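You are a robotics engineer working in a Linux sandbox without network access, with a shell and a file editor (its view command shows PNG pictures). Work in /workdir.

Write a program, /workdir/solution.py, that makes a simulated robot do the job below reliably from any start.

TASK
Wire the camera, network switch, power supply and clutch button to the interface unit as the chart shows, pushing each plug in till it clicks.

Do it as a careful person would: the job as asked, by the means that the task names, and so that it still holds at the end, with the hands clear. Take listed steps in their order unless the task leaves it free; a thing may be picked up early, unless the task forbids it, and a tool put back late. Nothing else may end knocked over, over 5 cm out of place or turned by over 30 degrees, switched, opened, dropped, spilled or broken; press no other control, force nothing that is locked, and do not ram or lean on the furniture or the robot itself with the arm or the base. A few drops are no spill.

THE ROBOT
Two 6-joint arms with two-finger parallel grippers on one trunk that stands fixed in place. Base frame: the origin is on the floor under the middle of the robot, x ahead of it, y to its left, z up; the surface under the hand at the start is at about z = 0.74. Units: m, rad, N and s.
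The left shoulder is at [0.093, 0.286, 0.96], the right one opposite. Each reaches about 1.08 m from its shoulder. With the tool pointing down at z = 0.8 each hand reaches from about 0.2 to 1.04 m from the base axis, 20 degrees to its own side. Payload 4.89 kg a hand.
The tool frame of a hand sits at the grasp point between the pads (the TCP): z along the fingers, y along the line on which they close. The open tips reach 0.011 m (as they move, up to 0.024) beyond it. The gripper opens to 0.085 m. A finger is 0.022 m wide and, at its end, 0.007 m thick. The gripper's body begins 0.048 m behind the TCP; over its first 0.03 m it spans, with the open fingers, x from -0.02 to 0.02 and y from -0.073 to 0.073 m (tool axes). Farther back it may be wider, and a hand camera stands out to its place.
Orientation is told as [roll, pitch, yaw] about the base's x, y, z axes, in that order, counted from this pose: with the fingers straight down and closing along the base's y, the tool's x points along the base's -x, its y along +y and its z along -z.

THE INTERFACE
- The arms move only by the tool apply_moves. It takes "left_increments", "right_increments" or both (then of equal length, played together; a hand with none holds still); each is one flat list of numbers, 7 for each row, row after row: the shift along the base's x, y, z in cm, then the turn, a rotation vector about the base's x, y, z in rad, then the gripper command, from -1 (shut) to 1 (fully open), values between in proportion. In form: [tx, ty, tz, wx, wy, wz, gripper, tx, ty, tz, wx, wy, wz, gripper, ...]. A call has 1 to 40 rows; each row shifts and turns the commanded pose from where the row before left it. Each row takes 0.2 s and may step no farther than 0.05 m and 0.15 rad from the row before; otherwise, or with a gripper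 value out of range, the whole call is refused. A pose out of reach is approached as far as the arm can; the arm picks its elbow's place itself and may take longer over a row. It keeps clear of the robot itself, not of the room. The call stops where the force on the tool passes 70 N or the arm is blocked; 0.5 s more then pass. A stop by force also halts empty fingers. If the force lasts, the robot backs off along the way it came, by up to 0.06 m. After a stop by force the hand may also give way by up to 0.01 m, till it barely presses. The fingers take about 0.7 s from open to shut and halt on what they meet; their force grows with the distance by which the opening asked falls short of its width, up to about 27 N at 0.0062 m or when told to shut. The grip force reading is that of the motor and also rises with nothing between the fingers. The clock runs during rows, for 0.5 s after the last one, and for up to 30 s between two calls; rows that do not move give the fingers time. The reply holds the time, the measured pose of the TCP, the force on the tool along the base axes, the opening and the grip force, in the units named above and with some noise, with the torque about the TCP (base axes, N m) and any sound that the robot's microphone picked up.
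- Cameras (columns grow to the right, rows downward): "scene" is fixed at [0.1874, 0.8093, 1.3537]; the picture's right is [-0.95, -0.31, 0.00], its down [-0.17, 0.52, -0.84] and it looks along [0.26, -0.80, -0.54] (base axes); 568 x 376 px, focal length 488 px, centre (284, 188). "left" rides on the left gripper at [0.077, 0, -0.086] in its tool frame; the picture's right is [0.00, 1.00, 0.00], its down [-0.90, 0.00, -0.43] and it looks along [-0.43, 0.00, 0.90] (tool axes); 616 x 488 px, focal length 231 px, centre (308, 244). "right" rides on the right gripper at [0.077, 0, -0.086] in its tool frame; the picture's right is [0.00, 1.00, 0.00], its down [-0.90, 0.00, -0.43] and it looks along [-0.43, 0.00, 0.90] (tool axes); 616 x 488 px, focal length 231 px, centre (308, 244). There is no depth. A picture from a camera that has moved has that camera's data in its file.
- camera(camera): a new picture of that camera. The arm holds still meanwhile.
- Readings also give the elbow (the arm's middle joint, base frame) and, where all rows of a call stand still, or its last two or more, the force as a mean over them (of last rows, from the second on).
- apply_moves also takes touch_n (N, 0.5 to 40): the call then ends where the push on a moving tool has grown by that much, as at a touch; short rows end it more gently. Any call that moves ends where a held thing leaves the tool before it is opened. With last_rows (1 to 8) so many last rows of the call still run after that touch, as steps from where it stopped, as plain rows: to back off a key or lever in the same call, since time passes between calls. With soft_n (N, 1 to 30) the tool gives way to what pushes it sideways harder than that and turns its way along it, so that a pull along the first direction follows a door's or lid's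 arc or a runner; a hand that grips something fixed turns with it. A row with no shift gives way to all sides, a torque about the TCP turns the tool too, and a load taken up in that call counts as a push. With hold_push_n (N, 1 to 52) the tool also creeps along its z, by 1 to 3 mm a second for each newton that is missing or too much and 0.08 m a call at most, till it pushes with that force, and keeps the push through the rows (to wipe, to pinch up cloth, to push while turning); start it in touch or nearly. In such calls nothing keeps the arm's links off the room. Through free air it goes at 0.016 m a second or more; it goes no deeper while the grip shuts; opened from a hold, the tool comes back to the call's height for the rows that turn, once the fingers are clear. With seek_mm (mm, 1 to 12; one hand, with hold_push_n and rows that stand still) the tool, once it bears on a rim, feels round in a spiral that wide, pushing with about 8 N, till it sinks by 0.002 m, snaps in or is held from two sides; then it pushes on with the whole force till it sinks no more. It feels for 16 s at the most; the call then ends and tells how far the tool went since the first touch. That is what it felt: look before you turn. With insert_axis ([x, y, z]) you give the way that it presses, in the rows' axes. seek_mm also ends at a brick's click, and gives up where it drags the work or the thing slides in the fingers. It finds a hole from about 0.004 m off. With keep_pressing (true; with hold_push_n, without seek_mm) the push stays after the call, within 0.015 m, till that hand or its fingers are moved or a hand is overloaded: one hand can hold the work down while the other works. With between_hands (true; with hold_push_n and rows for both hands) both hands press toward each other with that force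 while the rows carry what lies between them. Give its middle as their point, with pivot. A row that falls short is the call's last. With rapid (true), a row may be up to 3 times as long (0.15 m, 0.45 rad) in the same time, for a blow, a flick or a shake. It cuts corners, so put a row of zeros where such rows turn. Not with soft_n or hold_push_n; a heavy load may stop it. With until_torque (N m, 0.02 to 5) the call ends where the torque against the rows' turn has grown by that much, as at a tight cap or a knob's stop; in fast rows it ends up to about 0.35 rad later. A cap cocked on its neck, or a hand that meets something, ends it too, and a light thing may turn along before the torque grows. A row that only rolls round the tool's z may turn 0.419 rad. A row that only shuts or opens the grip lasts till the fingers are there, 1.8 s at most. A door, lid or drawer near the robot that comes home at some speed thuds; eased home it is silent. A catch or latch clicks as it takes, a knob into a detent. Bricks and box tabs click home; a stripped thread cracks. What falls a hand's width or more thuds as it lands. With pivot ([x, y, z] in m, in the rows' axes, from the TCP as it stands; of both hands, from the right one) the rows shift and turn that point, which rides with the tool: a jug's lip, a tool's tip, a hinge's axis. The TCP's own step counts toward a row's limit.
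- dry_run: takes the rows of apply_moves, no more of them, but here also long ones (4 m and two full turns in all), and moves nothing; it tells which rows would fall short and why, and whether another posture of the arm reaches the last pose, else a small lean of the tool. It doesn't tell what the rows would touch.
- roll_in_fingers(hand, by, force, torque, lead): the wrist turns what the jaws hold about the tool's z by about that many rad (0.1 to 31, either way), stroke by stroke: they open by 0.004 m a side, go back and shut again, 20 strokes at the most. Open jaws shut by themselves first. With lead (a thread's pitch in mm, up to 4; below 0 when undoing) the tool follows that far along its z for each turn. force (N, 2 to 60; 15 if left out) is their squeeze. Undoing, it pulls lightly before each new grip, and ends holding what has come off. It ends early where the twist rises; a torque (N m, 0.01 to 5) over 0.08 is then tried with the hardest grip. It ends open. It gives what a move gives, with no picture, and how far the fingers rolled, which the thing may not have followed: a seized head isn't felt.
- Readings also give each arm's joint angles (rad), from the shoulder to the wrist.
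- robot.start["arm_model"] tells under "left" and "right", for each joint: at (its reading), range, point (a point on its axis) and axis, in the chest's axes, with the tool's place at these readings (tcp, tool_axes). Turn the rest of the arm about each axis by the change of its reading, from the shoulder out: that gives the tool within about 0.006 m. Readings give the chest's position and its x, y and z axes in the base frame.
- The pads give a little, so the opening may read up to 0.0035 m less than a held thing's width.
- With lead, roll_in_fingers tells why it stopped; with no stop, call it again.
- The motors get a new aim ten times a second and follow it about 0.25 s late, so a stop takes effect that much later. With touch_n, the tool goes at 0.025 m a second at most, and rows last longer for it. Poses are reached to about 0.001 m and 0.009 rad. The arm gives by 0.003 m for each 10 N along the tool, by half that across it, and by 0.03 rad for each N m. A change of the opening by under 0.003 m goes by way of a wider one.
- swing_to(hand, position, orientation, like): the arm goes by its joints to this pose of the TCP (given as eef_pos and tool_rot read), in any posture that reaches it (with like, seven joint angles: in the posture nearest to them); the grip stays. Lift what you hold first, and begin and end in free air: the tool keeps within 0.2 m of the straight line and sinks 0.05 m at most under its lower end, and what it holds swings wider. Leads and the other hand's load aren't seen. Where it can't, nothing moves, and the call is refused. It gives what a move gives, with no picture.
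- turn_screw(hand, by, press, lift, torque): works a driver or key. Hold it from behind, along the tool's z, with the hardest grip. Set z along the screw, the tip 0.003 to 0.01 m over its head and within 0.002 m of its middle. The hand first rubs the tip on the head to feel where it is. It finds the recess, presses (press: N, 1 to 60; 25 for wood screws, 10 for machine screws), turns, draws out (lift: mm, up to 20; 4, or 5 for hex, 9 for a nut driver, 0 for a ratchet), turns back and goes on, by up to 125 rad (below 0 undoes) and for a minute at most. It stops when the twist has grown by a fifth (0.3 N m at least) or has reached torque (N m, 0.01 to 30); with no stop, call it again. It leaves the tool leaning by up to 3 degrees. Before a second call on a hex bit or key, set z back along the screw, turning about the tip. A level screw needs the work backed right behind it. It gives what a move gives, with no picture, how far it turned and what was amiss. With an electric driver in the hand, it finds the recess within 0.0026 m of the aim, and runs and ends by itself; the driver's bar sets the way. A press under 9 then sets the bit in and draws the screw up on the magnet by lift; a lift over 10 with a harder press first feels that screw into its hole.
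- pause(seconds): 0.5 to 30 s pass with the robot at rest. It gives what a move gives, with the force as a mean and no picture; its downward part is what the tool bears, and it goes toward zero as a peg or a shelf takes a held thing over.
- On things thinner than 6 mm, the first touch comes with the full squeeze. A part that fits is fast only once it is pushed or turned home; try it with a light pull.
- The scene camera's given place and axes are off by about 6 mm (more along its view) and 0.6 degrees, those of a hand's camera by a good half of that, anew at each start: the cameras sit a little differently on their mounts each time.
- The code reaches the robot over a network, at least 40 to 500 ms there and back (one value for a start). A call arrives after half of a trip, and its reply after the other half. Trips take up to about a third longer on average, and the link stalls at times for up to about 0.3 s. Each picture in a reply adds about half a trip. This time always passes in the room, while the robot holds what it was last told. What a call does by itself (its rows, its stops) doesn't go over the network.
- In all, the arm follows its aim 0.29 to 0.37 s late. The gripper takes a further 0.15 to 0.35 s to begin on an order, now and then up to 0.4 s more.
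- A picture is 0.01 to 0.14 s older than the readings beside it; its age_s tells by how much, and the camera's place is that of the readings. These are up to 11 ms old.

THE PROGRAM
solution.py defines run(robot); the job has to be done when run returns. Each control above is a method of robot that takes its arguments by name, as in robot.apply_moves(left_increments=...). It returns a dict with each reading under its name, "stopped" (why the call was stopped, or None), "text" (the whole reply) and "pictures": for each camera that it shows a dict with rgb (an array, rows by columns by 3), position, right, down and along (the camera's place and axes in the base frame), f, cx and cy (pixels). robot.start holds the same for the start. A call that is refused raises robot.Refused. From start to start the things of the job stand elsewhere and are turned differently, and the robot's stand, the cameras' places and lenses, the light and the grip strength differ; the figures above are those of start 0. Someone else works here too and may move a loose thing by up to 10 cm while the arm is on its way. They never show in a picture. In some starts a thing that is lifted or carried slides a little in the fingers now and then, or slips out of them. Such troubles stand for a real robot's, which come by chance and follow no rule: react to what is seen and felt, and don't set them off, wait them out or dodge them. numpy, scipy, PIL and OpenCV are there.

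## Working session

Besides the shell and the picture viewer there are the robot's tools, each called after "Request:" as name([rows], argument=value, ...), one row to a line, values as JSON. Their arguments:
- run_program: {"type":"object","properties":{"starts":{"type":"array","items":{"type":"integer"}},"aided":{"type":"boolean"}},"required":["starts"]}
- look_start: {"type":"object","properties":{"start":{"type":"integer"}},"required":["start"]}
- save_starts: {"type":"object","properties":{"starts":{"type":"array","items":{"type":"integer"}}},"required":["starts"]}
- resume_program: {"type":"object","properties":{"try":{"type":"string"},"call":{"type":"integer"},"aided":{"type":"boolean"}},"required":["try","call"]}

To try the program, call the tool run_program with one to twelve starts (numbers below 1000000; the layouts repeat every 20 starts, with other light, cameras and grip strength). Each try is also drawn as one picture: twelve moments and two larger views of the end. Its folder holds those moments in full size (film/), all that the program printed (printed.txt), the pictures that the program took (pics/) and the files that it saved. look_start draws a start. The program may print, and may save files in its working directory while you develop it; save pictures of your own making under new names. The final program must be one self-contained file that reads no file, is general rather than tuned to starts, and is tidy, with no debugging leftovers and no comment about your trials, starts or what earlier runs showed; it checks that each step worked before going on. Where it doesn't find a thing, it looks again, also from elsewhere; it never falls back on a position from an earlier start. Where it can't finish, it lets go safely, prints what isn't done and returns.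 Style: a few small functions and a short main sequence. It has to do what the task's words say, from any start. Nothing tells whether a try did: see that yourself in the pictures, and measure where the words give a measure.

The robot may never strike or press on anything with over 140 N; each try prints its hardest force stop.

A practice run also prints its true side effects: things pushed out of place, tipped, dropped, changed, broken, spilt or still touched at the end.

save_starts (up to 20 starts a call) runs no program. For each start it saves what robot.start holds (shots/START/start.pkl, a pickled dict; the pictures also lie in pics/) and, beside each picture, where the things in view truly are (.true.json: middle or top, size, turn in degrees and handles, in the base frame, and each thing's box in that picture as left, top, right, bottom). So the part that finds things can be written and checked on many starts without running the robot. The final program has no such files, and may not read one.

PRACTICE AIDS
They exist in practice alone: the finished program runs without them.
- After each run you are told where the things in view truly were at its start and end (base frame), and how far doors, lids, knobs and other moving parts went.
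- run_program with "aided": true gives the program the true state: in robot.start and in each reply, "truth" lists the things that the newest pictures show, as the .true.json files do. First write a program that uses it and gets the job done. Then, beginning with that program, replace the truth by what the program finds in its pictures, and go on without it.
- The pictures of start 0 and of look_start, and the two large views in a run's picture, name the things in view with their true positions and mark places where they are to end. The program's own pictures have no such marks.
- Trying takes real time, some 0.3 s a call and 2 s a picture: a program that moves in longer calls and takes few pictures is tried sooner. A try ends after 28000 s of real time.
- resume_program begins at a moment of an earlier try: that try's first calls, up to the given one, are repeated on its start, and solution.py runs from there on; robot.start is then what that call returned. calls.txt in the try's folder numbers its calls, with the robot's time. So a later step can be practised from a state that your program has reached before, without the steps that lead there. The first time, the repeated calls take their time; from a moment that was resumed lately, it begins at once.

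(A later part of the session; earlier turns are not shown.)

Request:
run_program(starts=[52,56,46,58,41,51,48,59,40,44,49,53], aided=true)

```text
start 52: the program ran to its end; ended at 680 s after 320 calls; force stops 0; side effects: none; picture: runs/025_start52/film.png
truly, at the start (base frame, m): blue lead middle [0.435, -0.139, 0.743]; blue plug middle [0.382, 0.016, 0.747], turned 28.0 degrees; blue plug middle [0.338, -0.008, 0.747], turned 28.0 degrees; yellow lead middle [0.529, -0.2, 0.75]; yellow plug middle [0.506, -0.064, 0.747], turned 31.0 degrees; yellow plug middle [0.463, -0.09, 0.747], turned 31.0 degrees; red lead middle [0.414, 0.329, 0.743]; red plug middle [0.463, 0.205, 0.747], turned -169.0 degrees; red plug middle [0.414, 0.196, 0.747], turned -169.0 degrees; green lead middle [0.484, 0.212, 0.743]; green plug middle [0.512, 0.045, 0.747], turned 168.0 degrees; green plug middle [0.463, 0.055, 0.747], turned 168.0 degrees; wiring chart middle [0.82, -0.091, 0.873], turned -89.0 degrees; light switch rocker middle [0.985, 0.3, 1.123], turned to 7.0 degrees (shut -7.0, open 7.0)
truly, at the end (base frame, m): blue lead middle [0.408, 0.226, 0.754]; blue plug middle [0.549, 0.077, 0.78], turned -92.0 degrees; blue plug middle [0.549, 0.375, 0.78], turned -90.0 degrees; yellow lead middle [0.519, 0.194, 0.796]; yellow plug middle [0.551, 0.128, 0.78], turned -90.0 degrees; yellow plug middle [0.551, 0.25, 0.78], turned -90.0 degrees; red lead middle [0.422, -0.086, 0.757]; red plug middle [0.55, -0.028, 0.78], turned -90.0 degrees; red plug middle [0.55, -0.15, 0.78], turned -90.0 degrees; green lead middle [0.407, -0.131, 0.756]; green plug middle [0.552, 0.024, 0.78], turned -90.0 degrees; green plug middle [0.552, -0.275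, 0.78], turned -90.0 degrees; new pinion middle [0.4, -0.6, 0.751], turned -90.0 degrees; toothed slide middle [0.375, -0.701, 0.76], turned -90.0 degrees; thumb nut middle [0.53, -0.59, 0.747], turned -90.0 degrees; thumb nut middle [0.53, -0.53, 0.747], turned -90.0 degrees
truly, parts that move: light switch rocker turns from -7 (shut) to 7 (open) degrees: 7 at the start, 7 to 7 on the way, 7 at the end

start 56: the program ran to its end; ended at 815 s after 396 calls; force stops 0; side effects: none; picture: runs/025_start56/film.png
truly, at the start (base frame, m): blue lead middle [0.276, -0.297, 0.743]; blue plug middle [0.298, -0.135, 0.747], turned 1.0 degrees; blue plug middle [0.248, -0.136, 0.747], turned 1.0 degrees; yellow lead middle [0.417, -0.242, 0.743]; yellow plug middle [0.407, -0.106, 0.747], turned 19.0 degrees; yellow plug middle [0.36, -0.122, 0.747], turned 19.0 degrees; red lead middle [0.239, 0.113, 0.743]; red plug middle [0.255, -0.02, 0.747], turned 176.0 degrees; red plug middle [0.205, -0.016, 0.747], turned 176.0 degrees; green lead middle [0.381, 0.181, 0.743]; green plug middle [0.397, 0.012, 0.747], turned 161.0 degrees; green plug middle [0.349, 0.028, 0.747], turned 161.0 degrees; wiring chart middle [0.741, -0.102, 0.873], turned -86.0 degrees
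truly, at the end (base frame, m): blue lead middle [0.307, 0.125, 0.756]; blue plug middle [0.449, -0.024, 0.78], turned -92.0 degrees; blue plug middle [0.449, 0.275, 0.78], turned -90.0 degrees; yellow lead middle [0.323, 0.095, 0.758]; yellow plug middle [0.451, 0.028, 0.78], turned -90.0 degrees; yellow plug middle [0.451, 0.15, 0.78], turned -90.0 degrees; red lead middle [0.335, -0.231, 0.771]; red plug middle [0.45, -0.25, 0.78], turned 90.0 degrees; red plug middle [0.45, -0.128, 0.78], turned 91.0 degrees; green lead middle [0.308, -0.221, 0.754]; green plug middle [0.452, -0.076, 0.78], turned -90.0 degrees; green plug middle [0.452, -0.375, 0.78], turned -90.0 degrees; thumb nut middle [0.43, -0.63, 0.747], turned -90.0 degrees; gear cover middle [0.53, -0.64, 0.76], turned -90.0 degrees; thumb nut middle [0.43, -0.69, 0.747], turned -90.0 degrees; new pinion middle [0.3, -0.7, 0.751], turned -90.0 degrees
truly, parts that move: light switch rocker turns from -7 (shut) to 7 (open) degrees: 7 at the start, 7 to 7 on the way, 7 at the end

start 46: the program ran to its end; ended at 599 s after 299 calls; force stops 0; side effects: none; picture: runs/025_start46/film.png
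truly, at the start (base frame, m): blue lead middle [0.284, -0.303, 0.743]; blue plug middle [0.346, -0.151, 0.747], turned -13.0 degrees; blue plug middle [0.297, -0.14, 0.747], turned -13.0 degrees; yellow lead middle [0.389, -0.251, 0.743]; yellow plug middle [0.467, -0.14, 0.747], turned -24.0 degrees; yellow plug middle [0.421, -0.12, 0.747], turned -24.0 degrees; red lead middle [0.238, 0.079, 0.738]; red plug middle [0.326, -0.021, 0.747], turned -148.0 degrees; red plug middle [0.283, -0.047, 0.747], turned -148.0 degrees; green lead middle [0.367, 0.134, 0.743]; green plug middle [0.458, -0.006, 0.747], turned -156.0 degrees; green plug middle [0.412, -0.026, 0.747], turned -156.0 degrees; wiring chart middle [0.78, -0.158, 0.873], turned -90.0 degrees; gear cover middle [0.58, -0.69, 0.76], turned -90.0 degrees; thumb nut middle [0.48, -0.68, 0.747], turned -90.0 degrees
truly, at the end (base frame, m): blue lead middle [0.358, 0.071, 0.756]; blue plug middle [0.499, -0.074, 0.78], turned -90.0 degrees; blue plug middle [0.499, 0.225, 0.78], turned -90.0 degrees; yellow lead middle [0.373, 0.043, 0.757]; yellow plug middle [0.501, -0.022, 0.78], turned -90.0 degrees; yellow plug middle [0.501, 0.1, 0.78], turned -90.0 degrees; red lead middle [0.372, -0.24, 0.76]; red plug middle [0.5, -0.178, 0.78], turned -90.0 degrees; red plug middle [0.5, -0.3, 0.78], turned -91.0 degrees; green lead middle [0.357, -0.272, 0.755]; green plug middle [0.502, -0.126, 0.78], turned -90.0 degrees; green plug middle [0.502, -0.425, 0.78], turned -90.0 degrees; thumb nut middle [0.48, -0.68, 0.747], turned -90.0 degrees; thumb nut middle [0.48, -0.74, 0.747], turned -90.0 degrees; gear cover middle [0.58, -0.69, 0.76], turned -90.0 degrees; new pinion middle [0.35, -0.75, 0.751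], turned -90.0 degrees

start 58: the program ran to its end; ended at 739 s after 370 calls; force stops 0; side effects: none; picture: runs/025_start58/film.png
truly, at the start (base frame, m): blue lead middle [0.395, -0.224, 0.743]; blue plug middle [0.379, -0.062, 0.747], turned 14.0 degrees; blue plug middle [0.331, -0.074, 0.747], turned 15.0 degrees; yellow lead middle [0.43, -0.325, 0.744]; yellow plug middle [0.515, -0.216, 0.747], turned -27.0 degrees; yellow plug middle [0.459, -0.194, 0.747], turned -27.0 degrees; red lead middle [0.393, 0.184, 0.743]; red plug middle [0.376, 0.052, 0.747], turned 164.0 degrees; red plug middle [0.328, 0.066, 0.747], turned 161.0 degrees; green lead middle [0.466, 0.167, 0.743]; green plug middle [0.47, 0.002, 0.747], turned 178.0 degrees; green plug middle [0.42, 0.007, 0.747], turned 174.0 degrees; wiring chart middle [0.825, -0.062, 0.873], turned -96.0 degrees; gear cover middle [0.63, -0.59, 0.76], turned -90.0 degrees
truly, at the end (base frame, m): blue lead middle [0.408, 0.177, 0.753]; blue plug middle [0.549, 0.026, 0.78], turned -91.0 degrees; blue plug middle [0.549, 0.325, 0.779], turned -90.0 degrees; yellow lead middle [0.422, 0.135, 0.759]; yellow plug middle [0.551, 0.078, 0.78], turned -90.0 degrees; yellow plug middle [0.551, 0.2, 0.78], turned -90.0 degrees; red lead middle [0.425, -0.153, 0.759]; red plug middle [0.55, -0.078, 0.78], turned -90.0 degrees; red plug middle [0.55, -0.2, 0.78], turned -90.0 degrees; green lead middle [0.407, -0.172, 0.756]; green plug middle [0.552, -0.026, 0.78], turned -90.0 degrees; green plug middle [0.552, -0.325, 0.78], turned -91.0 degrees; new pinion middle [0.4, -0.65, 0.751], turned -90.0 degrees; thumb nut middle [0.53, -0.58, 0.747], turned -90.0 degrees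; thumb nut middle [0.53, -0.64, 0.747], turned -90.0 degrees; toothed slide middle [0.375, -0.751, 0.76], turned -90.0 degrees

start 41: the program ran to its end; ended at 713 s after 319 calls; force stops 0; side effects: none; picture: runs/025_start41/film.png
truly, at the start (base frame, m): blue lead middle [0.33, -0.316, 0.743]; blue plug middle [0.321, -0.153, 0.747], turned 12.0 degrees; blue plug middle [0.272, -0.163, 0.747], turned 12.0 degrees; yellow lead middle [0.453, -0.258, 0.743]; yellow plug middle [0.463, -0.123, 0.747], turned 6.0 degrees; yellow plug middle [0.413, -0.128, 0.747], turned 6.0 degrees; red lead middle [0.257, 0.122, 0.743]; red plug middle [0.316, 0.003, 0.747], turned -164.0 degrees; red plug middle [0.268, -0.011, 0.747], turned -164.0 degrees; green lead middle [0.322, 0.149, 0.743]; green plug middle [0.412, 0.01, 0.747], turned -156.0 degrees; green plug middle [0.366, -0.011, 0.747], turned -156.0 degrees; wiring chart middle [0.783, -0.171, 0.873], turned -92.0 degrees; gear cover middle [0.58, -0.59, 0.76], turned -90.0 degrees; thumb nut middle [0.48, -0.58, 0.747], turned -90.0 degrees
truly, at the end (base frame, m): blue lead middle [0.358, 0.169, 0.754]; blue plug middle [0.499, 0.026, 0.78], turned -90.0 degrees; blue plug middle [0.5, 0.325, 0.78], turned -90.0 degrees; yellow lead middle [0.372, 0.142, 0.758]; yellow plug middle [0.501, 0.078, 0.78], turned -89.0 degrees; yellow plug middle [0.501, 0.2, 0.78], turned -89.0 degrees; red lead middle [0.414, -0.082, 0.771]; red plug middle [0.5, -0.078, 0.78], turned -90.0 degrees; red plug middle [0.5, -0.2, 0.78], turned -90.0 degrees; green lead middle [0.396, -0.184, 0.757]; green plug middle [0.502, -0.325, 0.78], turned 88.0 degrees; green plug middle [0.502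, -0.026, 0.78], turned 90.0 degrees; thumb nut middle [0.48, -0.58, 0.747], turned -90.0 degrees; thumb nut middle [0.48, -0.64, 0.747], turned -90.0 degrees; new pinion middle [0.35, -0.65, 0.751], turned -90.0 degrees; gear cover middle [0.58, -0.59, 0.76], turned -90.0 degrees

start 51: the program ran to its end; ended at 816 s after 362 calls; force stops 0; side effects: none; picture: runs/025_start51/film.png
truly, at the start (base frame, m): blue lead middle [0.527, -0.259, 0.744]; blue plug middle [0.482, -0.101, 0.747], turned 17.0 degrees; blue plug middle [0.44, -0.123, 0.747], turned 26.0 degrees; yellow lead middle [0.544, -0.219, 0.743]; yellow plug middle [0.611, -0.104, 0.747], turned -13.0 degrees; yellow plug middle [0.565, -0.083, 0.747], turned -19.0 degrees; red lead middle [0.424, 0.147, 0.743]; red plug middle [0.483, 0.027, 0.747], turned -165.0 degrees; red plug middle [0.435, 0.014, 0.747], turned -165.0 degrees; green lead middle [0.563, 0.166, 0.743]; green plug middle [0.609, 0.007, 0.747], turned -173.0 degrees; green plug middle [0.559, 0.001, 0.747], turned -173.0 degrees; gear cover middle [0.73, -0.59, 0.76], turned -90.0 degrees; thumb nut middle [0.63, -0.58, 0.747], turned -90.0 degrees; thumb nut middle [0.63, -0.64, 0.747], turned -90.0 degrees; wiring chart middle [0.961, -0.133, 0.873], turned -90.0 degrees
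truly, at the end (base frame, m): blue lead middle [0.596, 0.14, 0.771]; blue plug middle [0.649, 0.325, 0.781], turned -90.0 degrees; blue plug middle [0.649, 0.025, 0.78], turned -88.0 degrees; yellow lead middle [0.524, 0.14, 0.755]; yellow plug middle [0.651, 0.078, 0.78], turned -90.0 degrees; yellow plug middle [0.651, 0.2, 0.78], turned -90.0 degrees; red lead middle [0.523, -0.132, 0.758]; red plug middle [0.65, -0.078, 0.78], turned -90.0 degrees; red plug middle [0.65, -0.2, 0.78], turned -90.0 degrees; green lead middle [0.507, -0.171, 0.757]; green plug middle [0.652, -0.026, 0.78], turned -90.0 degrees; green plug middle [0.652, -0.325, 0.78], turned -90.0 degrees; new pinion middle [0.5, -0.65, 0.751], turned -90.0 degrees; toothed slide middle [0.475, -0.751, 0.76], turned -90.0 degrees; thumb nut middle [0.63, -0.58, 0.747], turned -90.0 degrees; thumb nut middle [0.63, -0.64, 0.747], turned -90.0 degrees

start 48: the program ran to its end; ended at 788 s after 344 calls; force stops 0; side effects: none; picture: runs/025_start48/film.png
truly, at the start (base frame, m): blue lead middle [0.29, -0.259, 0.743]; blue plug middle [0.348, -0.106, 0.747], turned -12.0 degrees; blue plug middle [0.299, -0.096, 0.747], turned -12.0 degrees; yellow lead middle [0.46, -0.09, 0.743]; yellow plug middle [0.476, 0.044, 0.747], turned 4.0 degrees; yellow plug middle [0.426, 0.041, 0.747], turned 4.0 degrees; red lead middle [0.268, 0.226, 0.743]; red plug middle [0.34, 0.113, 0.747], turned -158.0 degrees; red plug middle [0.293, 0.094, 0.747], turned -158.0 degrees; green lead middle [0.399, 0.344, 0.743]; green plug middle [0.484, 0.202, 0.747], turned -158.0 degrees; green plug middle [0.437, 0.183, 0.747], turned -158.0 degrees; wiring chart middle [0.783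, -0.089, 0.873], turned -96.0 degrees
truly, at the end (base frame, m): blue lead middle [0.358, 0.224, 0.756]; blue plug middle [0.499, 0.076, 0.78], turned -90.0 degrees; blue plug middle [0.499, 0.375, 0.78], turned -89.0 degrees; yellow lead middle [0.373, 0.187, 0.757]; yellow plug middle [0.501, 0.128, 0.78], turned -90.0 degrees; yellow plug middle [0.501, 0.25, 0.78], turned -90.0 degrees; red lead middle [0.376, -0.104, 0.762]; red plug middle [0.499, -0.151, 0.78], turned 92.0 degrees; red plug middle [0.5, -0.028, 0.78], turned 90.0 degrees; green lead middle [0.357, -0.122, 0.755]; green plug middle [0.502, 0.024, 0.78], turned -90.0 degrees; green plug middle [0.502, -0.275, 0.78], turned -91.0 degrees; thumb nut middle [0.48, -0.59, 0.747], turned -90.0 degrees; new pinion middle [0.35, -0.6, 0.751], turned -90.0 degrees; thumb nut middle [0.48, -0.53, 0.747], turned -90.0 degrees; toothed slide middle [0.325, -0.701, 0.76], turned -90.0 degrees

start 59: the program ran to its end; ended at 629 s after 315 calls; force stops 0; side effects: none; picture: runs/025_start59/film.png
truly, at the start (base frame, m): blue lead middle [0.412, -0.215, 0.743]; blue plug middle [0.419, -0.051, 0.747], turned 6.0 degrees; blue plug middle [0.369, -0.057, 0.747], turned 6.0 degrees; yellow lead middle [0.52, -0.251, 0.743]; yellow plug middle [0.534, -0.116, 0.747], turned 5.0 degrees; yellow plug middle [0.484, -0.12, 0.747], turned 5.0 degrees; red lead middle [0.376, 0.195, 0.743]; red plug middle [0.447, 0.082, 0.747], turned -158.0 degrees; red plug middle [0.401, 0.064, 0.747], turned -158.0 degrees; green lead middle [0.545, 0.299, 0.743]; green plug middle [0.57, 0.135, 0.747], turned 180.0 degrees; green plug middle [0.519, 0.135, 0.747], turned 180.0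 degrees; gear cover middle [0.68, -0.64, 0.76], turned -90.0 degrees; thumb nut middle [0.58, -0.63, 0.747], turned -90.0 degrees; wiring chart middle [0.867, -0.141, 0.873], turned -95.0 degrees; thumb nut middle [0.58, -0.69, 0.747], turned -90.0 degrees
truly, at the end (base frame, m): blue lead middle [0.458, 0.125, 0.756]; blue plug middle [0.599, -0.024, 0.78], turned -90.0 degrees; blue plug middle [0.599, 0.275, 0.78], turned -90.0 degrees; yellow lead middle [0.473, 0.089, 0.756]; yellow plug middle [0.601, 0.028, 0.78], turned -90.0 degrees; yellow plug middle [0.601, 0.15, 0.78], turned -90.0 degrees; red lead middle [0.473, -0.18, 0.759]; red plug middle [0.6, -0.128, 0.78], turned -90.0 degrees; red plug middle [0.6, -0.25, 0.78], turned -90.0 degrees; green lead middle [0.456, -0.221, 0.757]; green plug middle [0.602, -0.076, 0.78], turned -90.0 degrees; green plug middle [0.602, -0.375, 0.78], turned -90.0 degrees; new pinion middle [0.45, -0.7, 0.751], turned -90.0 degrees; thumb nut middle [0.58, -0.63, 0.747], turned -90.0 degrees; toothed slide middle [0.425, -0.801, 0.76], turned -90.0 degrees; thumb nut middle [0.58, -0.69, 0.747], turned -90.0 degrees

start 40: the program ran to its end; ended at 698 s after 312 calls; force stops 0; side effects: none; picture: runs/025_start40/film.png
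truly, at the start (base frame, m): blue lead middle [0.416, -0.094, 0.743]; blue plug middle [0.387, 0.067, 0.747], turned 19.0 degrees; blue plug middle [0.339, 0.05, 0.747], turned 19.0 degrees; yellow lead middle [0.495, -0.057, 0.743]; yellow plug middle [0.499, 0.078, 0.747], turned 9.0 degrees; yellow plug middle [0.449, 0.071, 0.747], turned 9.0 degrees; red lead middle [0.376, 0.28, 0.743]; red plug middle [0.391, 0.147, 0.747], turned 176.0 degrees; red plug middle [0.341, 0.151, 0.747], turned 176.0 degrees; green lead middle [0.5, 0.353, 0.743]; green plug middle [0.539, 0.191, 0.747], turned -175.0 degrees; green plug middle [0.489, 0.187, 0.747], turned -175.0 degrees; wiring chart middle [0.837, 0.067, 0.873], turned -84.0 degrees
truly, at the end (base frame, m): blue lead middle [0.407, 0.269, 0.755]; blue plug middle [0.549, 0.127, 0.78], turned -92.0 degrees; blue plug middle [0.549, 0.424, 0.781], turned -89.0 degrees; yellow lead middle [0.423, 0.243, 0.76]; yellow plug middle [0.551, 0.178, 0.78], turned -90.0 degrees; yellow plug middle [0.551, 0.3, 0.78], turned -90.0 degrees; red lead middle [0.422, -0.034, 0.758]; red plug middle [0.55, 0.022, 0.779], turned -90.0 degrees; red plug middle [0.55, -0.1, 0.781], turned -90.0 degrees; green lead middle [0.407, -0.071, 0.756]; green plug middle [0.552, 0.074, 0.78], turned -90.0 degrees; green plug middle [0.552, -0.225, 0.78], turned -90.0 degrees; toothed slide middle [0.375, -0.651, 0.76], turned -90.0 degrees; new pinion middle [0.4, -0.55, 0.751], turned -90.0 degrees; thumb nut middle [0.53, -0.54, 0.747], turned -90.0 degrees; thumb nut middle [0.53, -0.48, 0.747], turned -90.0 degrees

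start 44: the program ran to its end; ended at 599 s after 302 calls; force stops 0; side effects: none; picture: runs/025_start44/film.png
truly, at the start (base frame, m): blue lead middle [0.352, -0.326, 0.743]; blue plug middle [0.397, -0.17, 0.747], turned -7.0 degrees; blue plug middle [0.347, -0.163, 0.747], turned -7.0 degrees; yellow lead middle [0.521, -0.317, 0.743]; yellow plug middle [0.495, -0.181, 0.747], turned 36.0 degrees; yellow plug middle [0.454, -0.21, 0.747], turned 36.0 degrees; red lead middle [0.463, 0.225, 0.743]; red plug middle [0.512, 0.101, 0.747], turned -169.0 degrees; red plug middle [0.463, 0.092, 0.747], turned -169.0 degrees; green lead middle [0.414, 0.073, 0.743]; green plug middle [0.509, -0.064, 0.747], turned -154.0 degrees; green plug middle [0.464, -0.086, 0.747], turned -154.0 degrees; gear cover middle [0.63, -0.69, 0.76], turned -90.0 degrees; wiring chart middle [0.838, -0.219, 0.873], turned -83.0 degrees; thumb nut middle [0.53, -0.68, 0.747], turned -90.0 degrees; thumb nut middle [0.53, -0.74, 0.747], turned -90.0 degrees
truly, at the end (base frame, m): blue lead middle [0.408, 0.076, 0.754]; blue plug middle [0.549, -0.074, 0.78], turned -92.0 degrees; blue plug middle [0.55, 0.225, 0.78], turned -90.0 degrees; yellow lead middle [0.424, 0.051, 0.757]; yellow plug middle [0.551, -0.022, 0.78], turned -91.0 degrees; yellow plug middle [0.551, 0.1, 0.78], turned -90.0 degrees; red lead middle [0.422, -0.236, 0.759]; red plug middle [0.549, -0.178, 0.781], turned -90.0 degrees; red plug middle [0.549, -0.299, 0.78], turned -92.0 degrees; green lead middle [0.407, -0.271, 0.756]; green plug middle [0.552, -0.126, 0.78], turned -90.0 degrees; green plug middle [0.552, -0.425, 0.78], turned -90.0 degrees; thumb nut middle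 [0.53, -0.68, 0.747], turned -90.0 degrees; new pinion middle [0.4, -0.75, 0.751], turned -90.0 degrees; thumb nut middle [0.53, -0.74, 0.747], turned -90.0 degrees; gear cover middle [0.63, -0.69, 0.76], turned -90.0 degrees

start 49: the program ran to its end; ended at 741 s after 334 calls; force stops 0; side effects: none; picture: runs/025_start49/film.png
truly, at the start (base frame, m): blue lead middle [0.372, -0.302, 0.743]; blue plug middle [0.376, -0.139, 0.747], turned 8.0 degrees; blue plug middle [0.326, -0.146, 0.747], turned 8.0 degrees; yellow lead middle [0.469, -0.38, 0.743]; yellow plug middle [0.516, -0.253, 0.747], turned -10.0 degrees; yellow plug middle [0.467, -0.244, 0.747], turned -10.0 degrees; red lead middle [0.367, 0.155, 0.743]; red plug middle [0.388, 0.023, 0.747], turned 178.0 degrees; red plug middle [0.338, 0.024, 0.747], turned 178.0 degrees; green lead middle [0.491, 0.181, 0.743]; green plug middle [0.524, 0.014, 0.747], turned 166.0 degrees; green plug middle [0.475, 0.026, 0.747], turned 166.0 degrees; thumb nut middle [0.53, -0.68, 0.747], turned -90.0 degrees; gear cover middle [0.63, -0.69, 0.76], turned -90.0 degrees
truly, at the end (base frame, m): blue lead middle [0.407, 0.068, 0.755]; blue plug middle [0.549, -0.073, 0.78], turned -91.0 degrees; blue plug middle [0.549, 0.224, 0.78], turned -88.0 degrees; yellow lead middle [0.423, 0.041, 0.759]; yellow plug middle [0.551, -0.022, 0.78], turned -90.0 degrees; yellow plug middle [0.551, 0.1, 0.78], turned -90.0 degrees; red lead middle [0.422, -0.236, 0.759]; red plug middle [0.549, -0.178, 0.781], turned -89.0 degrees; red plug middle [0.55, -0.3, 0.781], turned -91.0 degrees; green lead middle [0.407, -0.284, 0.757]; green plug middle [0.552, -0.126, 0.78], turned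 -90.0 degrees; green plug middle [0.552, -0.425, 0.78], turned -90.0 degrees; thumb nut middle [0.53, -0.68, 0.747], turned -90.0 degrees; new pinion middle [0.4, -0.75, 0.751], turned -90.0 degrees; thumb nut middle [0.53, -0.74, 0.747], turned -90.0 degrees; gear cover middle [0.63, -0.69, 0.76], turned -90.0 degrees

start 53: the program ran to its end; ended at 634 s after 311 calls; force stops 0; side effects: none; picture: runs/025_start53/film.png
truly, at the start (base frame, m): blue lead middle [0.382, -0.087, 0.743]; blue plug middle [0.407, 0.074, 0.747], turned 0.0 degrees; blue plug middle [0.357, 0.074, 0.747], turned 0.0 degrees; yellow lead middle [0.545, -0.183, 0.743]; yellow plug middle [0.569, -0.05, 0.747], turned 0.0 degrees; yellow plug middle [0.519, -0.05, 0.747], turned 0.0 degrees; red lead middle [0.439, 0.385, 0.743]; red plug middle [0.447, 0.251, 0.747], turned 173.0 degrees; red plug middle [0.397, 0.257, 0.747], turned 173.0 degrees; green lead middle [0.553, 0.423, 0.743]; green plug middle [0.552, 0.253, 0.747], turned 154.0 degrees; green plug middle [0.507, 0.276, 0.747], turned 154.0 degrees; wiring chart middle [0.873, -0.046, 0.873], turned -100.0 degrees
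truly, at the end (base frame, m): blue lead middle [0.458, 0.275, 0.756]; blue plug middle [0.599, 0.126, 0.78], turned -90.0 degrees; blue plug middle [0.599, 0.425, 0.78], turned -89.0 degrees; yellow lead middle [0.472, 0.234, 0.758]; yellow plug middle [0.601, 0.178, 0.78], turned -89.0 degrees; yellow plug middle [0.602, 0.3, 0.78], turned -90.0 degrees; red lead middle [0.472, -0.036, 0.757]; red plug middle [0.599, 0.022, 0.779], turned -90.0 degrees; red plug middle [0.6, -0.1, 0.78], turned -90.0 degrees; green lead middle [0.459, -0.084, 0.757]; green plug middle [0.602, 0.074, 0.78], turned -90.0 degrees; green plug middle [0.602, -0.225, 0.78], turned -90.0 degrees; toothed slide middle [0.425, -0.651, 0.76], turned -90.0 degrees; new pinion middle [0.45, -0.55, 0.751], turned -90.0 degrees; thumb nut middle [0.58, -0.54, 0.747], turned -90.0 degrees; toothed slide middle [0.435, -0.769, 0.76], turned 90.0 degrees
```

```bash
cd /workdir && cp -r src src_v025 && python3 tools/brief.py 025 && wc -l src/*.py
```

```text
40 |Y: Pu21 ok Bd25 d Pd28 ok |B: Pu32 ok Pd36 ok |R: L Pu44 ok Pd48 ok |G: L Pu56 ok Pd60 ok
41 |Y: Pru21 x tok Pd25 ok |B: Pu29 ok Pd33 ok |R: Pu37 ok Pd41 ok |G: L Bu49 d Bu52 d0 Bd53 d Pu56 ok Pd60 ok
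44 |Y: Pu21 ok Pd25 ok |B: Pu29 ok Pd33 ok |R: L Pu41 ok Pd45 ok |G: L Pu53 ok Pd57 ok
46 OOR#21 |Y: Pu21 ok Bd25 d Pd28 ok |B: Pu32 ok Pd36 ok |R: Bu40 d0 Pd41 ok Bu45 d Pu48 ok |G: L Pu56 ok Pd60 ok
48 |Y: Bu21 d Bu24 d Pu27 ok Bd31 d Pd34 ok |B: Pu38 ok Pd42 ok |R: L Pu50 ok Pd54 ok |G: L Pu62 ok Pd66 ok
49 |Y: Pru21 ok Bd25 d Bd28 d! R Pd33 ok |B: Pu37 ok Pd41 ok |R: L Pu49 x tx tok Pd53 ok |G: L Pu61 ok Pd65 ok
51 |Y: Pru21 ok Pd25 ok |B: L0 L0 Pu33 x tx L0 L0 Pu41 COR222 rg0.5:185 ok Pd45 ok |R: L Pu53 ok Pd57 ok |G: L Bu65 d Pu68 ok Pd72 ok
52 |Y: Pru21 STOP#58 Bu24 d Pu27 ok Pd31 ok |B: Pu35 ok Pd39 ok |R: L Pu47 ok Pd51 ok |G: L Pu59 ok Pd63 ok
53 |Y: Pru21 ok Pd25 ok |B: Pu29 ok Pd33 ok |R: L Pu41 ok Pd45 ok |G: L Bu53 d Pu56 ok Bd60 d Pd63 ok
56 OOR#21 |Y: Pru21 ok Bd25 d Pd28 ok |B: Pu32 ok Bd36 d Pd39 ok |R: L Pu47 ok Pd51 ok |G: L Bu59 d Pu62 ok Bd66 d Bd69 d Pd72 ok
58 |Y: Pu21 ok Bd25 d Bd28 d Pd31 ok |B: Pu35 Bu38 d Pu41 ok Pd45 ok |R: L Pu53 ok Pd57 ok |G: L Pu65 ok Pd69 ok
59 |Y: Pu21 ok Bd25 d Pd28 ok |B: Pu32 ok Pd36 ok |R: L Pu44 ok Pd48 ok |G: L Bu56 d Pu59 ok Pd63 ok
  130 src/a_head.py
  115 src/b_sockets.py
  166 src/c_plugs.py
  134 src/d_hand.py
  514 src/e_job.py
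   50 src/z_debug.py
 1109 total
```

```bash
cd /workdir && cat src/a_head.py src/b_sockets.py
```

```text
"""Wire the camera, switch, power supply and clutch button to the interface unit."""
from functools import cached_property
from itertools import islice, product

import cv2
import numpy as np
from scipy import ndimage
from scipy.optimize import least_squares
from scipy.spatial import cKDTree
from scipy.spatial.transform import Rotation

X, Y, Z = np.eye(3)
TOOL_DOWN = np.diag([-1.0, 1.0, -1.0])
TABLE_Z = 0.74
SOCKET_Z = TABLE_Z + 0.04
FRAME_HALF = (0.014, 0.0115)      # a socket's coloured frame, to the middle of its line
UNIT_PITCH = 0.052                # between the sockets of the interface unit
UNIT_ORDER = ("red", "green", "blue", "yellow")     # its sockets, toward +y
DEVICE = {"yellow": "network switch", "blue": "camera", "red": "power supply", "green": "clutch button"}
BODY, RELIEF, THICK = 0.030, 0.010, 0.014           # a plug: lengths of body and strain relief, height
TAIL = 0.045                      # the cable bends from this far behind the front of a plug's body
WIDTH = {"blue": 0.018, "yellow": 0.018, "red": 0.014, "green": 0.014}     # 0.014 wide is round
PIN = {"blue": 0.009, "yellow": 0.013, "red": 0.010, "green": 0.014}       # length of the metal end
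LENGTH = {"blue": 0.64, "yellow": 0.515, "red": 0.515, "green": 0.64}      # of the whole lead
WOOD = np.array([190.0, 145.0, 85.0])               # pictures are balanced to give the table this colour
FINGER_TIP, FINGER_HALF, FINGER_THICK = 0.0235, 0.0115, 0.007     # reach beyond the TCP, half width, thickness
PAD_BACK = 0.018                  # the pads' middle goes this far behind the front of a plug's body
TRAVEL_Z = TABLE_Z + 0.16         # the fingers pass over leads and plugs at this height of the TCP
OTHER = {"left": "right", "right": "left"}


def unit(v):
    return v / np.linalg.norm(v)


def wrap(angle):
    return (angle + np.pi) % (2 * np.pi) - np.pi


def heading(yaw):
    return np.stack([np.cos(yaw), np.sin(yaw), np.zeros_like(yaw)], -1)


def turn(rotvec):
    return Rotation.from_rotvec(rotvec).as_matrix()


def tool_axes(yaw=0.0, lean=0.0, roll=0.0):
    """The fingers point down, lean ahead by `lean`, and the hand faces the heading `yaw`."""
    return turn(yaw * Z) @ turn(roll * X) @ turn(-lean * Y) @ TOOL_DOWN


class View:
    """A picture with its camera; `mount` corrects the camera's place and turn, in its own axes."""

    def __init__(self, picture, mount):
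        self.picture = picture
        self.rgb = np.asarray(picture["rgb"], np.float32)
        self.f, self.centre = picture["f"], np.array([picture["cx"], picture["cy"]]) - 0.5
        self.remount(mount)

    def remount(self, mount):
        axes = np.stack([self.picture[k] for k in ("right", "down", "along")], 1)
        self.place = np.asarray(self.picture["position"]) + axes @ mount[:3]
        self.axes = axes @ turn(mount[3:])
        return self

    def project(self, points):
        q = (points - self.place) @ self.axes
        return self.centre + self.f * q[..., :2] / np.maximum(q[..., 2:], 1e-4)

    def rays(self, pixels):
        q = (pixels - self.centre) / self.f
        return q @ self.axes[:, :2].T + self.axes[:, 2]

    def sample(self, image, points):
        """The image's values at a two-dimensional array of points in space."""
        uv = self.project(points).astype(np.float32)
        return cv2.remap(image, uv[..., 0], uv[..., 1], cv2.INTER_LINEAR)

    @cached_property
    def balanced(self):
        r, g, b = self.rgb.reshape(-1, 3).T
        wood = self.rgb.reshape(-1, 3)[(r > 60) & (r > 1.1 * g) & (g > 1.2 * b) & (g > 0.65 * r) & (b > 0.3 * r)]
        return self.rgb * (WOOD / np.median(wood, 0) if len(wood) > 500 else np.ones(3)).astype(np.float32)

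    @cached_property
    def masks(self):
        """For each lead, and for bare metal: how surely each pixel shows it, from 0 to 1."""
        r, g, b = np.moveaxis(cv2.GaussianBlur(self.balanced, (0, 0), 0.6), -1, 0)
        scores = {
            "blue": ((b - np.maximum(r, g)) / (b + 20) - 0.04) / 0.16,
            "green": np.minimum(((g - r) / (g + 20) + 0.12) / 0.16, ((g - b) / (g + 20) - 0.12) / 0.12),
            "red": ((r - np.maximum(g, b)) / (r + 20) - 0.38) / 0.14,
            "yellow": np.minimum(np.maximum((g - b) / (g + 20) - 0.51, (g - b) / (g + 50) - 0.38) / 0.14,
                                 (g / (r + 1) - 0.57) / 0.1),
            "metal": np.minimum((np.minimum(g, b) / (np.maximum(r, b) + 1) - 0.6) / 0.15, (g - 50) / 30)}
        return {name: np.clip(score, 0, 1) for name, score in scores.items()}

    def others(self, colour):
        """The mask of all leads but this one."""
        return np.max([self.masks[c] for c in DEVICE if c != colour], 0)

    def tint(self, colour):
        """How far each pixel's colour lies from the table's toward this lead's."""
        weights = {"blue": (0, -0.59, 1), "green": (-0.76, 1, 0), "red": (0.76, -1, 0), "yellow": (0, 0.59, -1)}
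        return self.balanced @ np.float32(weights[colour])

    def strands(self, colour):
        """The lead's mask, made up where its cable is too thin to show its full colour."""
        ridge = cv2.morphologyEx(np.maximum(self.tint(colour), 0), cv2.MORPH_TOPHAT, np.ones((7, 7)))
        return np.maximum(self.masks[colour], np.clip(ridge / 20 - 1.2, 0, 1))

    def not_table(self):
        return np.max([self.masks["metal"], self.balanced.max(-1) < 35, *map(self.strands, DEVICE)], 0)

    def coverage(self, colour):
        """The share of each pixel that the lead covers, judged against what lies on both sides of its edge."""
        level = self.tint(colour)
        mask = self.masks[colour] > 0.5
        inner, outer = ndimage.binary_erosion(mask), ~ndimage.binary_dilation(mask, iterations=2)
        (high, near), (low, _) = ((cv2.blur(level * part, (9, 9)) / (share + 1e-6), share > 0.01)
                                  for part in (inner, outer) for share in [cv2.blur(np.float32(part), (9, 9))])
        edge = np.clip((level - low) / np.maximum(high - low, 10), 0, 1)
        return np.where(inner | outer | ~near, mask, edge)


def grid(origin, row_axis, rows, column_axis, columns):
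    return origin + rows[:, None, None] * row_axis + columns[None, :, None] * column_axis


# ---------------------------------------------------------------- sockets

def frame_colour(rgb, colour):
    """How strongly each pixel has the colour of a socket's frame."""
    r, g, b = np.moveaxis(rgb, -1, 0)
    if colour == "red":
        return r - np.maximum(g, b) - np.maximum(g - b, 0)
    if colour == "green":
        return g - np.maximum(r, b)
    return b - np.maximum(r, g) if colour == "blue" else np.minimum(r, g) - b


def frame_scores(view, colour, xs, ys):
    """For a socket at each x and y (1 mm apart): the contrast of its frame, of which one side may be hidden."""
    image = frame_colour(view.rgb, colour)
    scores = []
    for x in xs:
        face = view.sample(image, grid(x * X + SOCKET_Z * Z, Z, np.arange(-22, 23) * 0.001, Y, ys))
        sides = []
        for axis, size, half in ((0, (21, 3), 11), (1, (3, 17), 14)):
            line = cv2.blur(face, size)
            ridge = line - np.maximum(np.roll(line, 4, axis), np.roll(line, -4, axis))
            ridge = ndimage.maximum_filter1d(ridge, 3, axis)
            sides += [np.roll(ridge, half, axis), np.roll(ridge, -half, axis)]
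        scores.append(np.sort(np.maximum(sides, 0), 0)[:2].mean(0)[18:27].max(0))
    return np.array(scores)


def find_unit(view):
    """Rough places of the four sockets of the interface unit, or None."""
    xs, ys = np.arange(0.38, 0.85, 0.004), view.place[1] + np.arange(-400, 400) * 0.001
    scores = [np.roll(ndimage.maximum_filter1d(frame_scores(view, colour, xs, ys), 5, 1),
                      -round(k * UNIT_PITCH * 1000), 1) for k, colour in enumerate(UNIT_ORDER)]
    scores = np.sqrt(np.clip(scores, 0, 25))
    i, j = np.unravel_index(scores.sum(0).argmax(), scores.shape[1:])
    if np.sort(scores[:, i, j])[1] < 1.7:
        return None
    return {(colour, "unit"): np.array([xs[i], ys[j] + k * UNIT_PITCH, SOCKET_Z])
            for k, colour in enumerate(UNIT_ORDER)}


def find_device(views, colour, unit_socket):
    """Rough place of the other socket of this colour, in line with the unit's; empty if it doesn't show."""
    best, found, xs = 4, {}, unit_socket[0] + np.array([-0.003, 0, 0.003])
    for view in views:
        ys = view.place[1] + np.arange(-120, 120) * 0.001
        scores = ndimage.uniform_filter(frame_scores(view, colour, xs, ys), 3) * (abs(ys - unit_socket[1]) > 0.08)
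        i, j = np.unravel_index(scores.argmax(), scores.shape)
        if scores[i, j] > best:
            best, found = scores[i, j], {(colour, "device"): np.array([xs[i], ys[j], SOCKET_Z])}
    return found


def line_middle(profile, steps, near, reach):
    """Where a bright line crosses the profile within `reach` of `near`, or None."""
    wide = abs(steps - near) < reach + 0.003
    profile, steps = profile[wide], steps[wide]
    peak = np.where(abs(steps - near) < reach, profile, -np.inf).argmax()
    close = abs(steps - steps[peak]) < 0.0035
    floor = max(profile[close][0], profile[close][-1])
    if profile[peak] - floor < 5:
        return None
    weight = np.maximum(profile - floor - 0.3 * (profile[peak] - floor), 0) * close
    return weight @ steps / weight.sum()


def frame_pixel(view, colour, place):
    """The pixel of the middle of the frame near `place`, or None; a lead may hide its lower side."""
    to_camera = view.place - place
    if -to_camera[0] < 0.4 * np.linalg.norm(to_camera) or np.linalg.norm(to_camera) > 0.33:
        return None
    image, steps = frame_colour(view.rgb, colour), np.arange(-120, 121) * 0.0002
    for reach in (0.006, 0.002):
        face = view.sample(image, grid(place, Z, steps, Y, steps))
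        profiles = face[abs(steps) < 0.007].mean(0), face[:, abs(steps) < 0.009].mean(1)
        for profile, half, axis in zip(profiles, FRAME_HALF, (Y, Z)):
            low, high = (line_middle(profile, steps, s * half, reach) for s in (-1, 1))
            if high is None:
                return None
            if low is None or abs(high - low - 2 * half) > 0.0018:
                if axis is Y:
                    return None
                low = high - 2 * half
            place = place + axis * (low + high) / 2
    return view.project(place)


def adjust(views, sockets, mounts):
    """Fit the sockets' places and both cameras' mounts to the views; gives the sockets that were seen well."""
    seen = [(side, view, key, frame_pixel(view.remount(mounts[side]), key[0], place))
            for side, view in views for key, place in sockets.items()]
    seen = [s for s in seen if s[3] is not None]
    first = np.array(list(sockets.values()))

    def unpack(v):
        return dict(zip(mounts, v[:12].reshape(2, 6))), dict(zip(sockets, first + v[12:].reshape(-1, 3)))

    def misfit(v):
        mount, place = unpack(v)
        for side, view in views:
            view.remount(mount[side])
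        pixels = [(view.project(place[key]) - pixel) / 0.25 for _, view, key, pixel in seen]
        heights = np.array([p[2] for p in place.values()])
        return np.concatenate(pixels + [v[:12] / np.tile([0.004] * 3 + [0.008] * 3, 2), v[12:] / 0.03,
                                        (heights - heights.mean()) / 0.0003])

    fit = least_squares(misfit, np.zeros(12 + first.size), loss="soft_l1", x_scale=0.001)
    for old, new in zip((mounts, sockets), unpack(fit.x)):
        old.update(new)
    errors = np.linalg.norm(fit.fun[:2 * len(seen)].reshape(-1, 2), axis=1)
    good = [key for (_, _, key, _), error in zip(seen, errors) if error < 4]
    log('sightings', len(seen), np.sort(errors)[[len(seen) // 2, -2, -1]], [good.count(k) for k in sockets])
    return {key for key in sockets if good.count(key) >= 2}
```

```bash
cd /workdir && cat src/c_plugs.py
```

```text
# ---------------------------------------------------------------- plugs

class Plug:
    """A plug's pose: the middle of its body's front face, and its axes (ahead, left, up) as columns."""

    def __init__(self, colour, front, axes, match=0.0):
        self.colour, self.front, self.axes, self.match = colour, front, axes, match
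        self.ahead = axes[:, 0]
        self.middle = front - self.ahead * BODY / 2
        self.tip = front + self.ahead * PIN[colour]
        self.yaw = np.arctan2(self.ahead[1], self.ahead[0])

    def shifted(self, change):
        """The plug moved along its own axes by change[:3] and turned about its middle by change[3:6]."""
        axes = self.axes @ turn(change[3:6])
        return Plug(self.colour, self.middle + self.axes @ change[:3] + axes[:, 0] * BODY / 2, axes)

    def carried(self, old, new):
        """The plug after a hand that holds it went from the pose `old` to `new`."""
        rotation = new[1] @ old[1].T
        return Plug(self.colour, new[0] + rotation @ (self.front - old[0]), rotation @ self.axes)

    def parts(self):
        """Corner points of the body, the strain relief, the metal end and the space of the cable."""
        ring = np.exp(2j * np.pi * np.arange(16) / 16)
        round_plug = WIDTH[self.colour] == THICK
        box = np.array([a * y + 1j * b * z for a in (-1, 1) for b in (-1, 1) for y, z in ((9, 6), (8, 7))]) / 1000
        body = ring * THICK / 2 if round_plug else box
        pin = ring * 0.003 if round_plug else box * 0.65
        shapes = (((0, body), (-BODY, body)),
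                  ((-BODY, ring * 0.004), (-BODY - RELIEF, ring * 0.0027)),
                  ((0, pin), (PIN[self.colour], pin)),
                  ((-BODY - RELIEF, ring * 0.004), (-BODY - 0.03, ring * 0.012)))
        return [self.front + np.concatenate([np.stack([x + 0 * c.real, c.real, c.imag], 1) for x, c in shape])
                @ self.axes.T for shape in shapes]


def depth_inside(corners, pixels):
    """How many pixels deep each pixel lies in the convex hull of the corners; below 0 outside it."""
    hull = corners[cv2.convexHull(np.float32(corners), returnPoints=False).ravel()]
    edges = np.roll(hull, -1, 0) - hull
    normals = edges[:, ::-1] * [-1, 1] / (np.linalg.norm(edges, axis=1, keepdims=True) + 1e-9)
    return (pixels @ normals.T - (hull * normals).sum(1)).min(1)


def outline_pixels(view, plug, cover, margin):
    """The pixels on and round the plug that nothing else may hide, and how much of each has its colour."""
    body, relief, pin, cable = (view.project(part) for part in plug.parts())
    both = np.concatenate([body, relief])
    low = np.clip(both.min(0) - margin, 0, cover.shape[::-1]).astype(int)
    high = np.clip(both.max(0) + margin + 1, 0, cover.shape[::-1]).astype(int)
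    pixels = np.mgrid[low[0]:high[0], low[1]:high[1]].reshape(2, -1).T
    depth = np.maximum(depth_inside(body, pixels), depth_inside(relief, pixels))
    hidden = ndimage.binary_dilation(view.others(plug.colour) > 0.5, iterations=2)[pixels[:, 1], pixels[:, 0]]
    hidden |= (depth_inside(cable, pixels) > 0) & (depth < 1)
    if (view.place - plug.front) @ plug.ahead > 0:
        hidden |= depth_inside(pin, pixels) > -1
    pixels = pixels[(depth > -margin) & ~hidden]
    return pixels.astype(float), cover[pixels[:, 1], pixels[:, 0]]


def fit_plug(views, plug, spread):
    """Move the plug till its outline fits the views; `spread` is how far each of its six ways may be off."""
    covers = [view.coverage(plug.colour) for view in views]
    change = np.zeros(6)

    def drawn(v, softness):
        body, relief = plug.shifted(v).parts()[:2]
        depth = [np.maximum(depth_inside(view.project(body), pixels), depth_inside(view.project(relief), pixels))
                 for view, (pixels, _) in zip(views, samples)]
        return 0.5 + 0.5 * np.tanh(np.concatenate(depth) / softness)

    for margin, softness in ((8, 2.0), (4, 0.9)):
        samples = [outline_pixels(view, plug.shifted(change), cover, margin) for view, cover in zip(views, covers)]
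        seen = np.concatenate([values for _, values in samples])
        if seen.sum() < 30:
            return plug.shifted(change)
        change = least_squares(lambda v: np.concatenate([0.6 * (drawn(v, softness) - seen), v / spread]),
                               change, x_scale=spread, max_nfev=15, ftol=1e-3).x
    fitted, model = plug.shifted(change), drawn(change, softness)
    fitted.match = np.minimum(model, seen).sum() / np.maximum(model, seen).sum()
    return fitted


LYING = np.array([0.005, 0.005, 0.0002, 0.02, 0.01, 0.3])


def plug_templates(colour):
    """Seen from above at 1 mm a pixel, pointing down the rows: weights for the lead's colour and for metal."""
    along, across = np.mgrid[-36:37, -36:37]
    across, half = abs(across), WIDTH[colour] * 500
    zones = (((abs(along) <= 14) & (across < half), 1.0),
             ((along < -16) & (along > -30) & (across < 3), 0.25),
             ((abs(along) <= 14) & (across > half + 3) & (across < half + 8), -0.5),
             ((along < -20) & (along > -28) & (across > 6) & (across < 11), -0.15),
             ((along > 19) & (along < 28) & (across < half), -0.35))
    pin = (along > 16) & (along < 15 + PIN[colour] * 1000) & (across < half - 3)
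    return np.float32(sum(zone * weight / zone.sum() for zone, weight in zones)), np.float32(0.25 * pin / pin.sum())


def find_plugs(view, colour, face_x, centre, radius):
    """The plugs of this colour that lie on the table in front of the devices, within `radius` of `centre`."""
    xs = np.arange(max(centre[0] - radius, face_x - 0.4), min(centre[0] + radius, face_x + 0.03), 0.001)
    ys = centre[1] + np.arange(-radius, radius, 0.001)
    table = grid((TABLE_Z + THICK / 2) * Z, X, xs, Y, ys)
    own, metal = view.sample(view.masks[colour], table), view.sample(view.masks["metal"], table)
    own += 0.4 * view.sample(view.others(colour), table) * ndimage.maximum_filter(own, 9)
    own[xs > face_x] = 0
    templates, scores = plug_templates(colour), []
    for degrees in range(0, 360, 10):
        kernels = (cv2.warpAffine(t, cv2.getRotationMatrix2D((36, 36), degrees, 1), t.shape) for t in templates)
        scores.append(sum(cv2.filter2D(image, -1, kernel, borderType=cv2.BORDER_CONSTANT)
                          for image, kernel in zip((own, metal), kernels)))
    best, angle, plugs = np.max(scores, 0), np.argmax(scores, 0), []
    for _ in range(4):
        i, j = np.unravel_index(best.argmax(), best.shape)
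        if best[i, j] < 0.75:
            break
        axes = turn(np.radians(10 * angle[i, j]) * Z)
        plugs.append(fit_plug([view], Plug(colour, table[i, j] + axes[:, 0] * BODY / 2, axes), LYING))
        offset = (table - table[i, j]) @ axes
        best[(abs(offset[..., 0] + 0.005) < 0.033) & (abs(offset[..., 1]) < 0.012)] = 0
    for plug in plugs:
        plug.view = view
    return [plug for plug in plugs if plug.match > 0.6]


def trace_cable(view, plug, length):
    """Points 6 mm apart along a plug's cable on the table, each with the heading that leads back to the plug."""
    image = np.maximum(view.strands(plug.colour), 0.5 * view.others(plug.colour))
    ray = plug.front - plug.ahead * TAIL - view.place
    point, yaw = view.place + ray * (TABLE_Z + 0.003 - view.place[2]) / ray[2], plug.yaw
    bends, reach, cable = np.linspace(-1.2, 1.2, 49), np.arange(2, 16)[:, None] * 0.001, []
    for _ in range(int(length / 0.006)):
        cable.append((point, yaw))
        scores = view.sample(image, point - heading(yaw + bends)[:, None] * reach).mean(1) - 0.2 * abs(bends)
        if scores.max() < 0.3:
            break
        yaw = yaw + bends[scores.argmax()]
        point = point - 0.006 * heading(yaw)
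    return cable


class Clutter:
    """What lies on the table below a camera: points of other leads, and of all that isn't seen to be bare table."""

    def __init__(self, view, colour):
        steps = np.arange(-0.4, 0.4, 0.0015)
        table = grid(np.array([*view.place[:2], TABLE_Z + 0.005]), X, steps, Y, steps)
        self.foreign = table[view.sample(view.others(colour), table) > 0.5]
        self.things = table[view.sample(1 - view.not_table(), table) < 0.5]

    def hinders(self, grip, held_width, ahead):
        """Whether a finger would land on something, or another lead crosses up to `ahead` of the pads' middle."""
        outer, count = grip.width / 2 + FINGER_THICK + 0.0015, 0
        for points, front, inner in ((self.foreign, ahead, 0), (self.things, FINGER_HALF, held_width / 2 + 0.004)):
            along, across, _ = ((points - grip.pad) @ turn(grip.angles[0] * Z)).T
            beside = (abs(along) < FINGER_HALF + 0.002) & (abs(across) < outer)
            before = (along > 0) & (along < front) & (abs(across) < held_width / 2)
            count += ((beside | before) & (abs(across) >= inner)).sum()
        return count > 3

    def room(self, point):
        """How far the nearest other lead is from this point."""
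        return np.linalg.norm(self.foreign - point, axis=1).min(initial=1)
```

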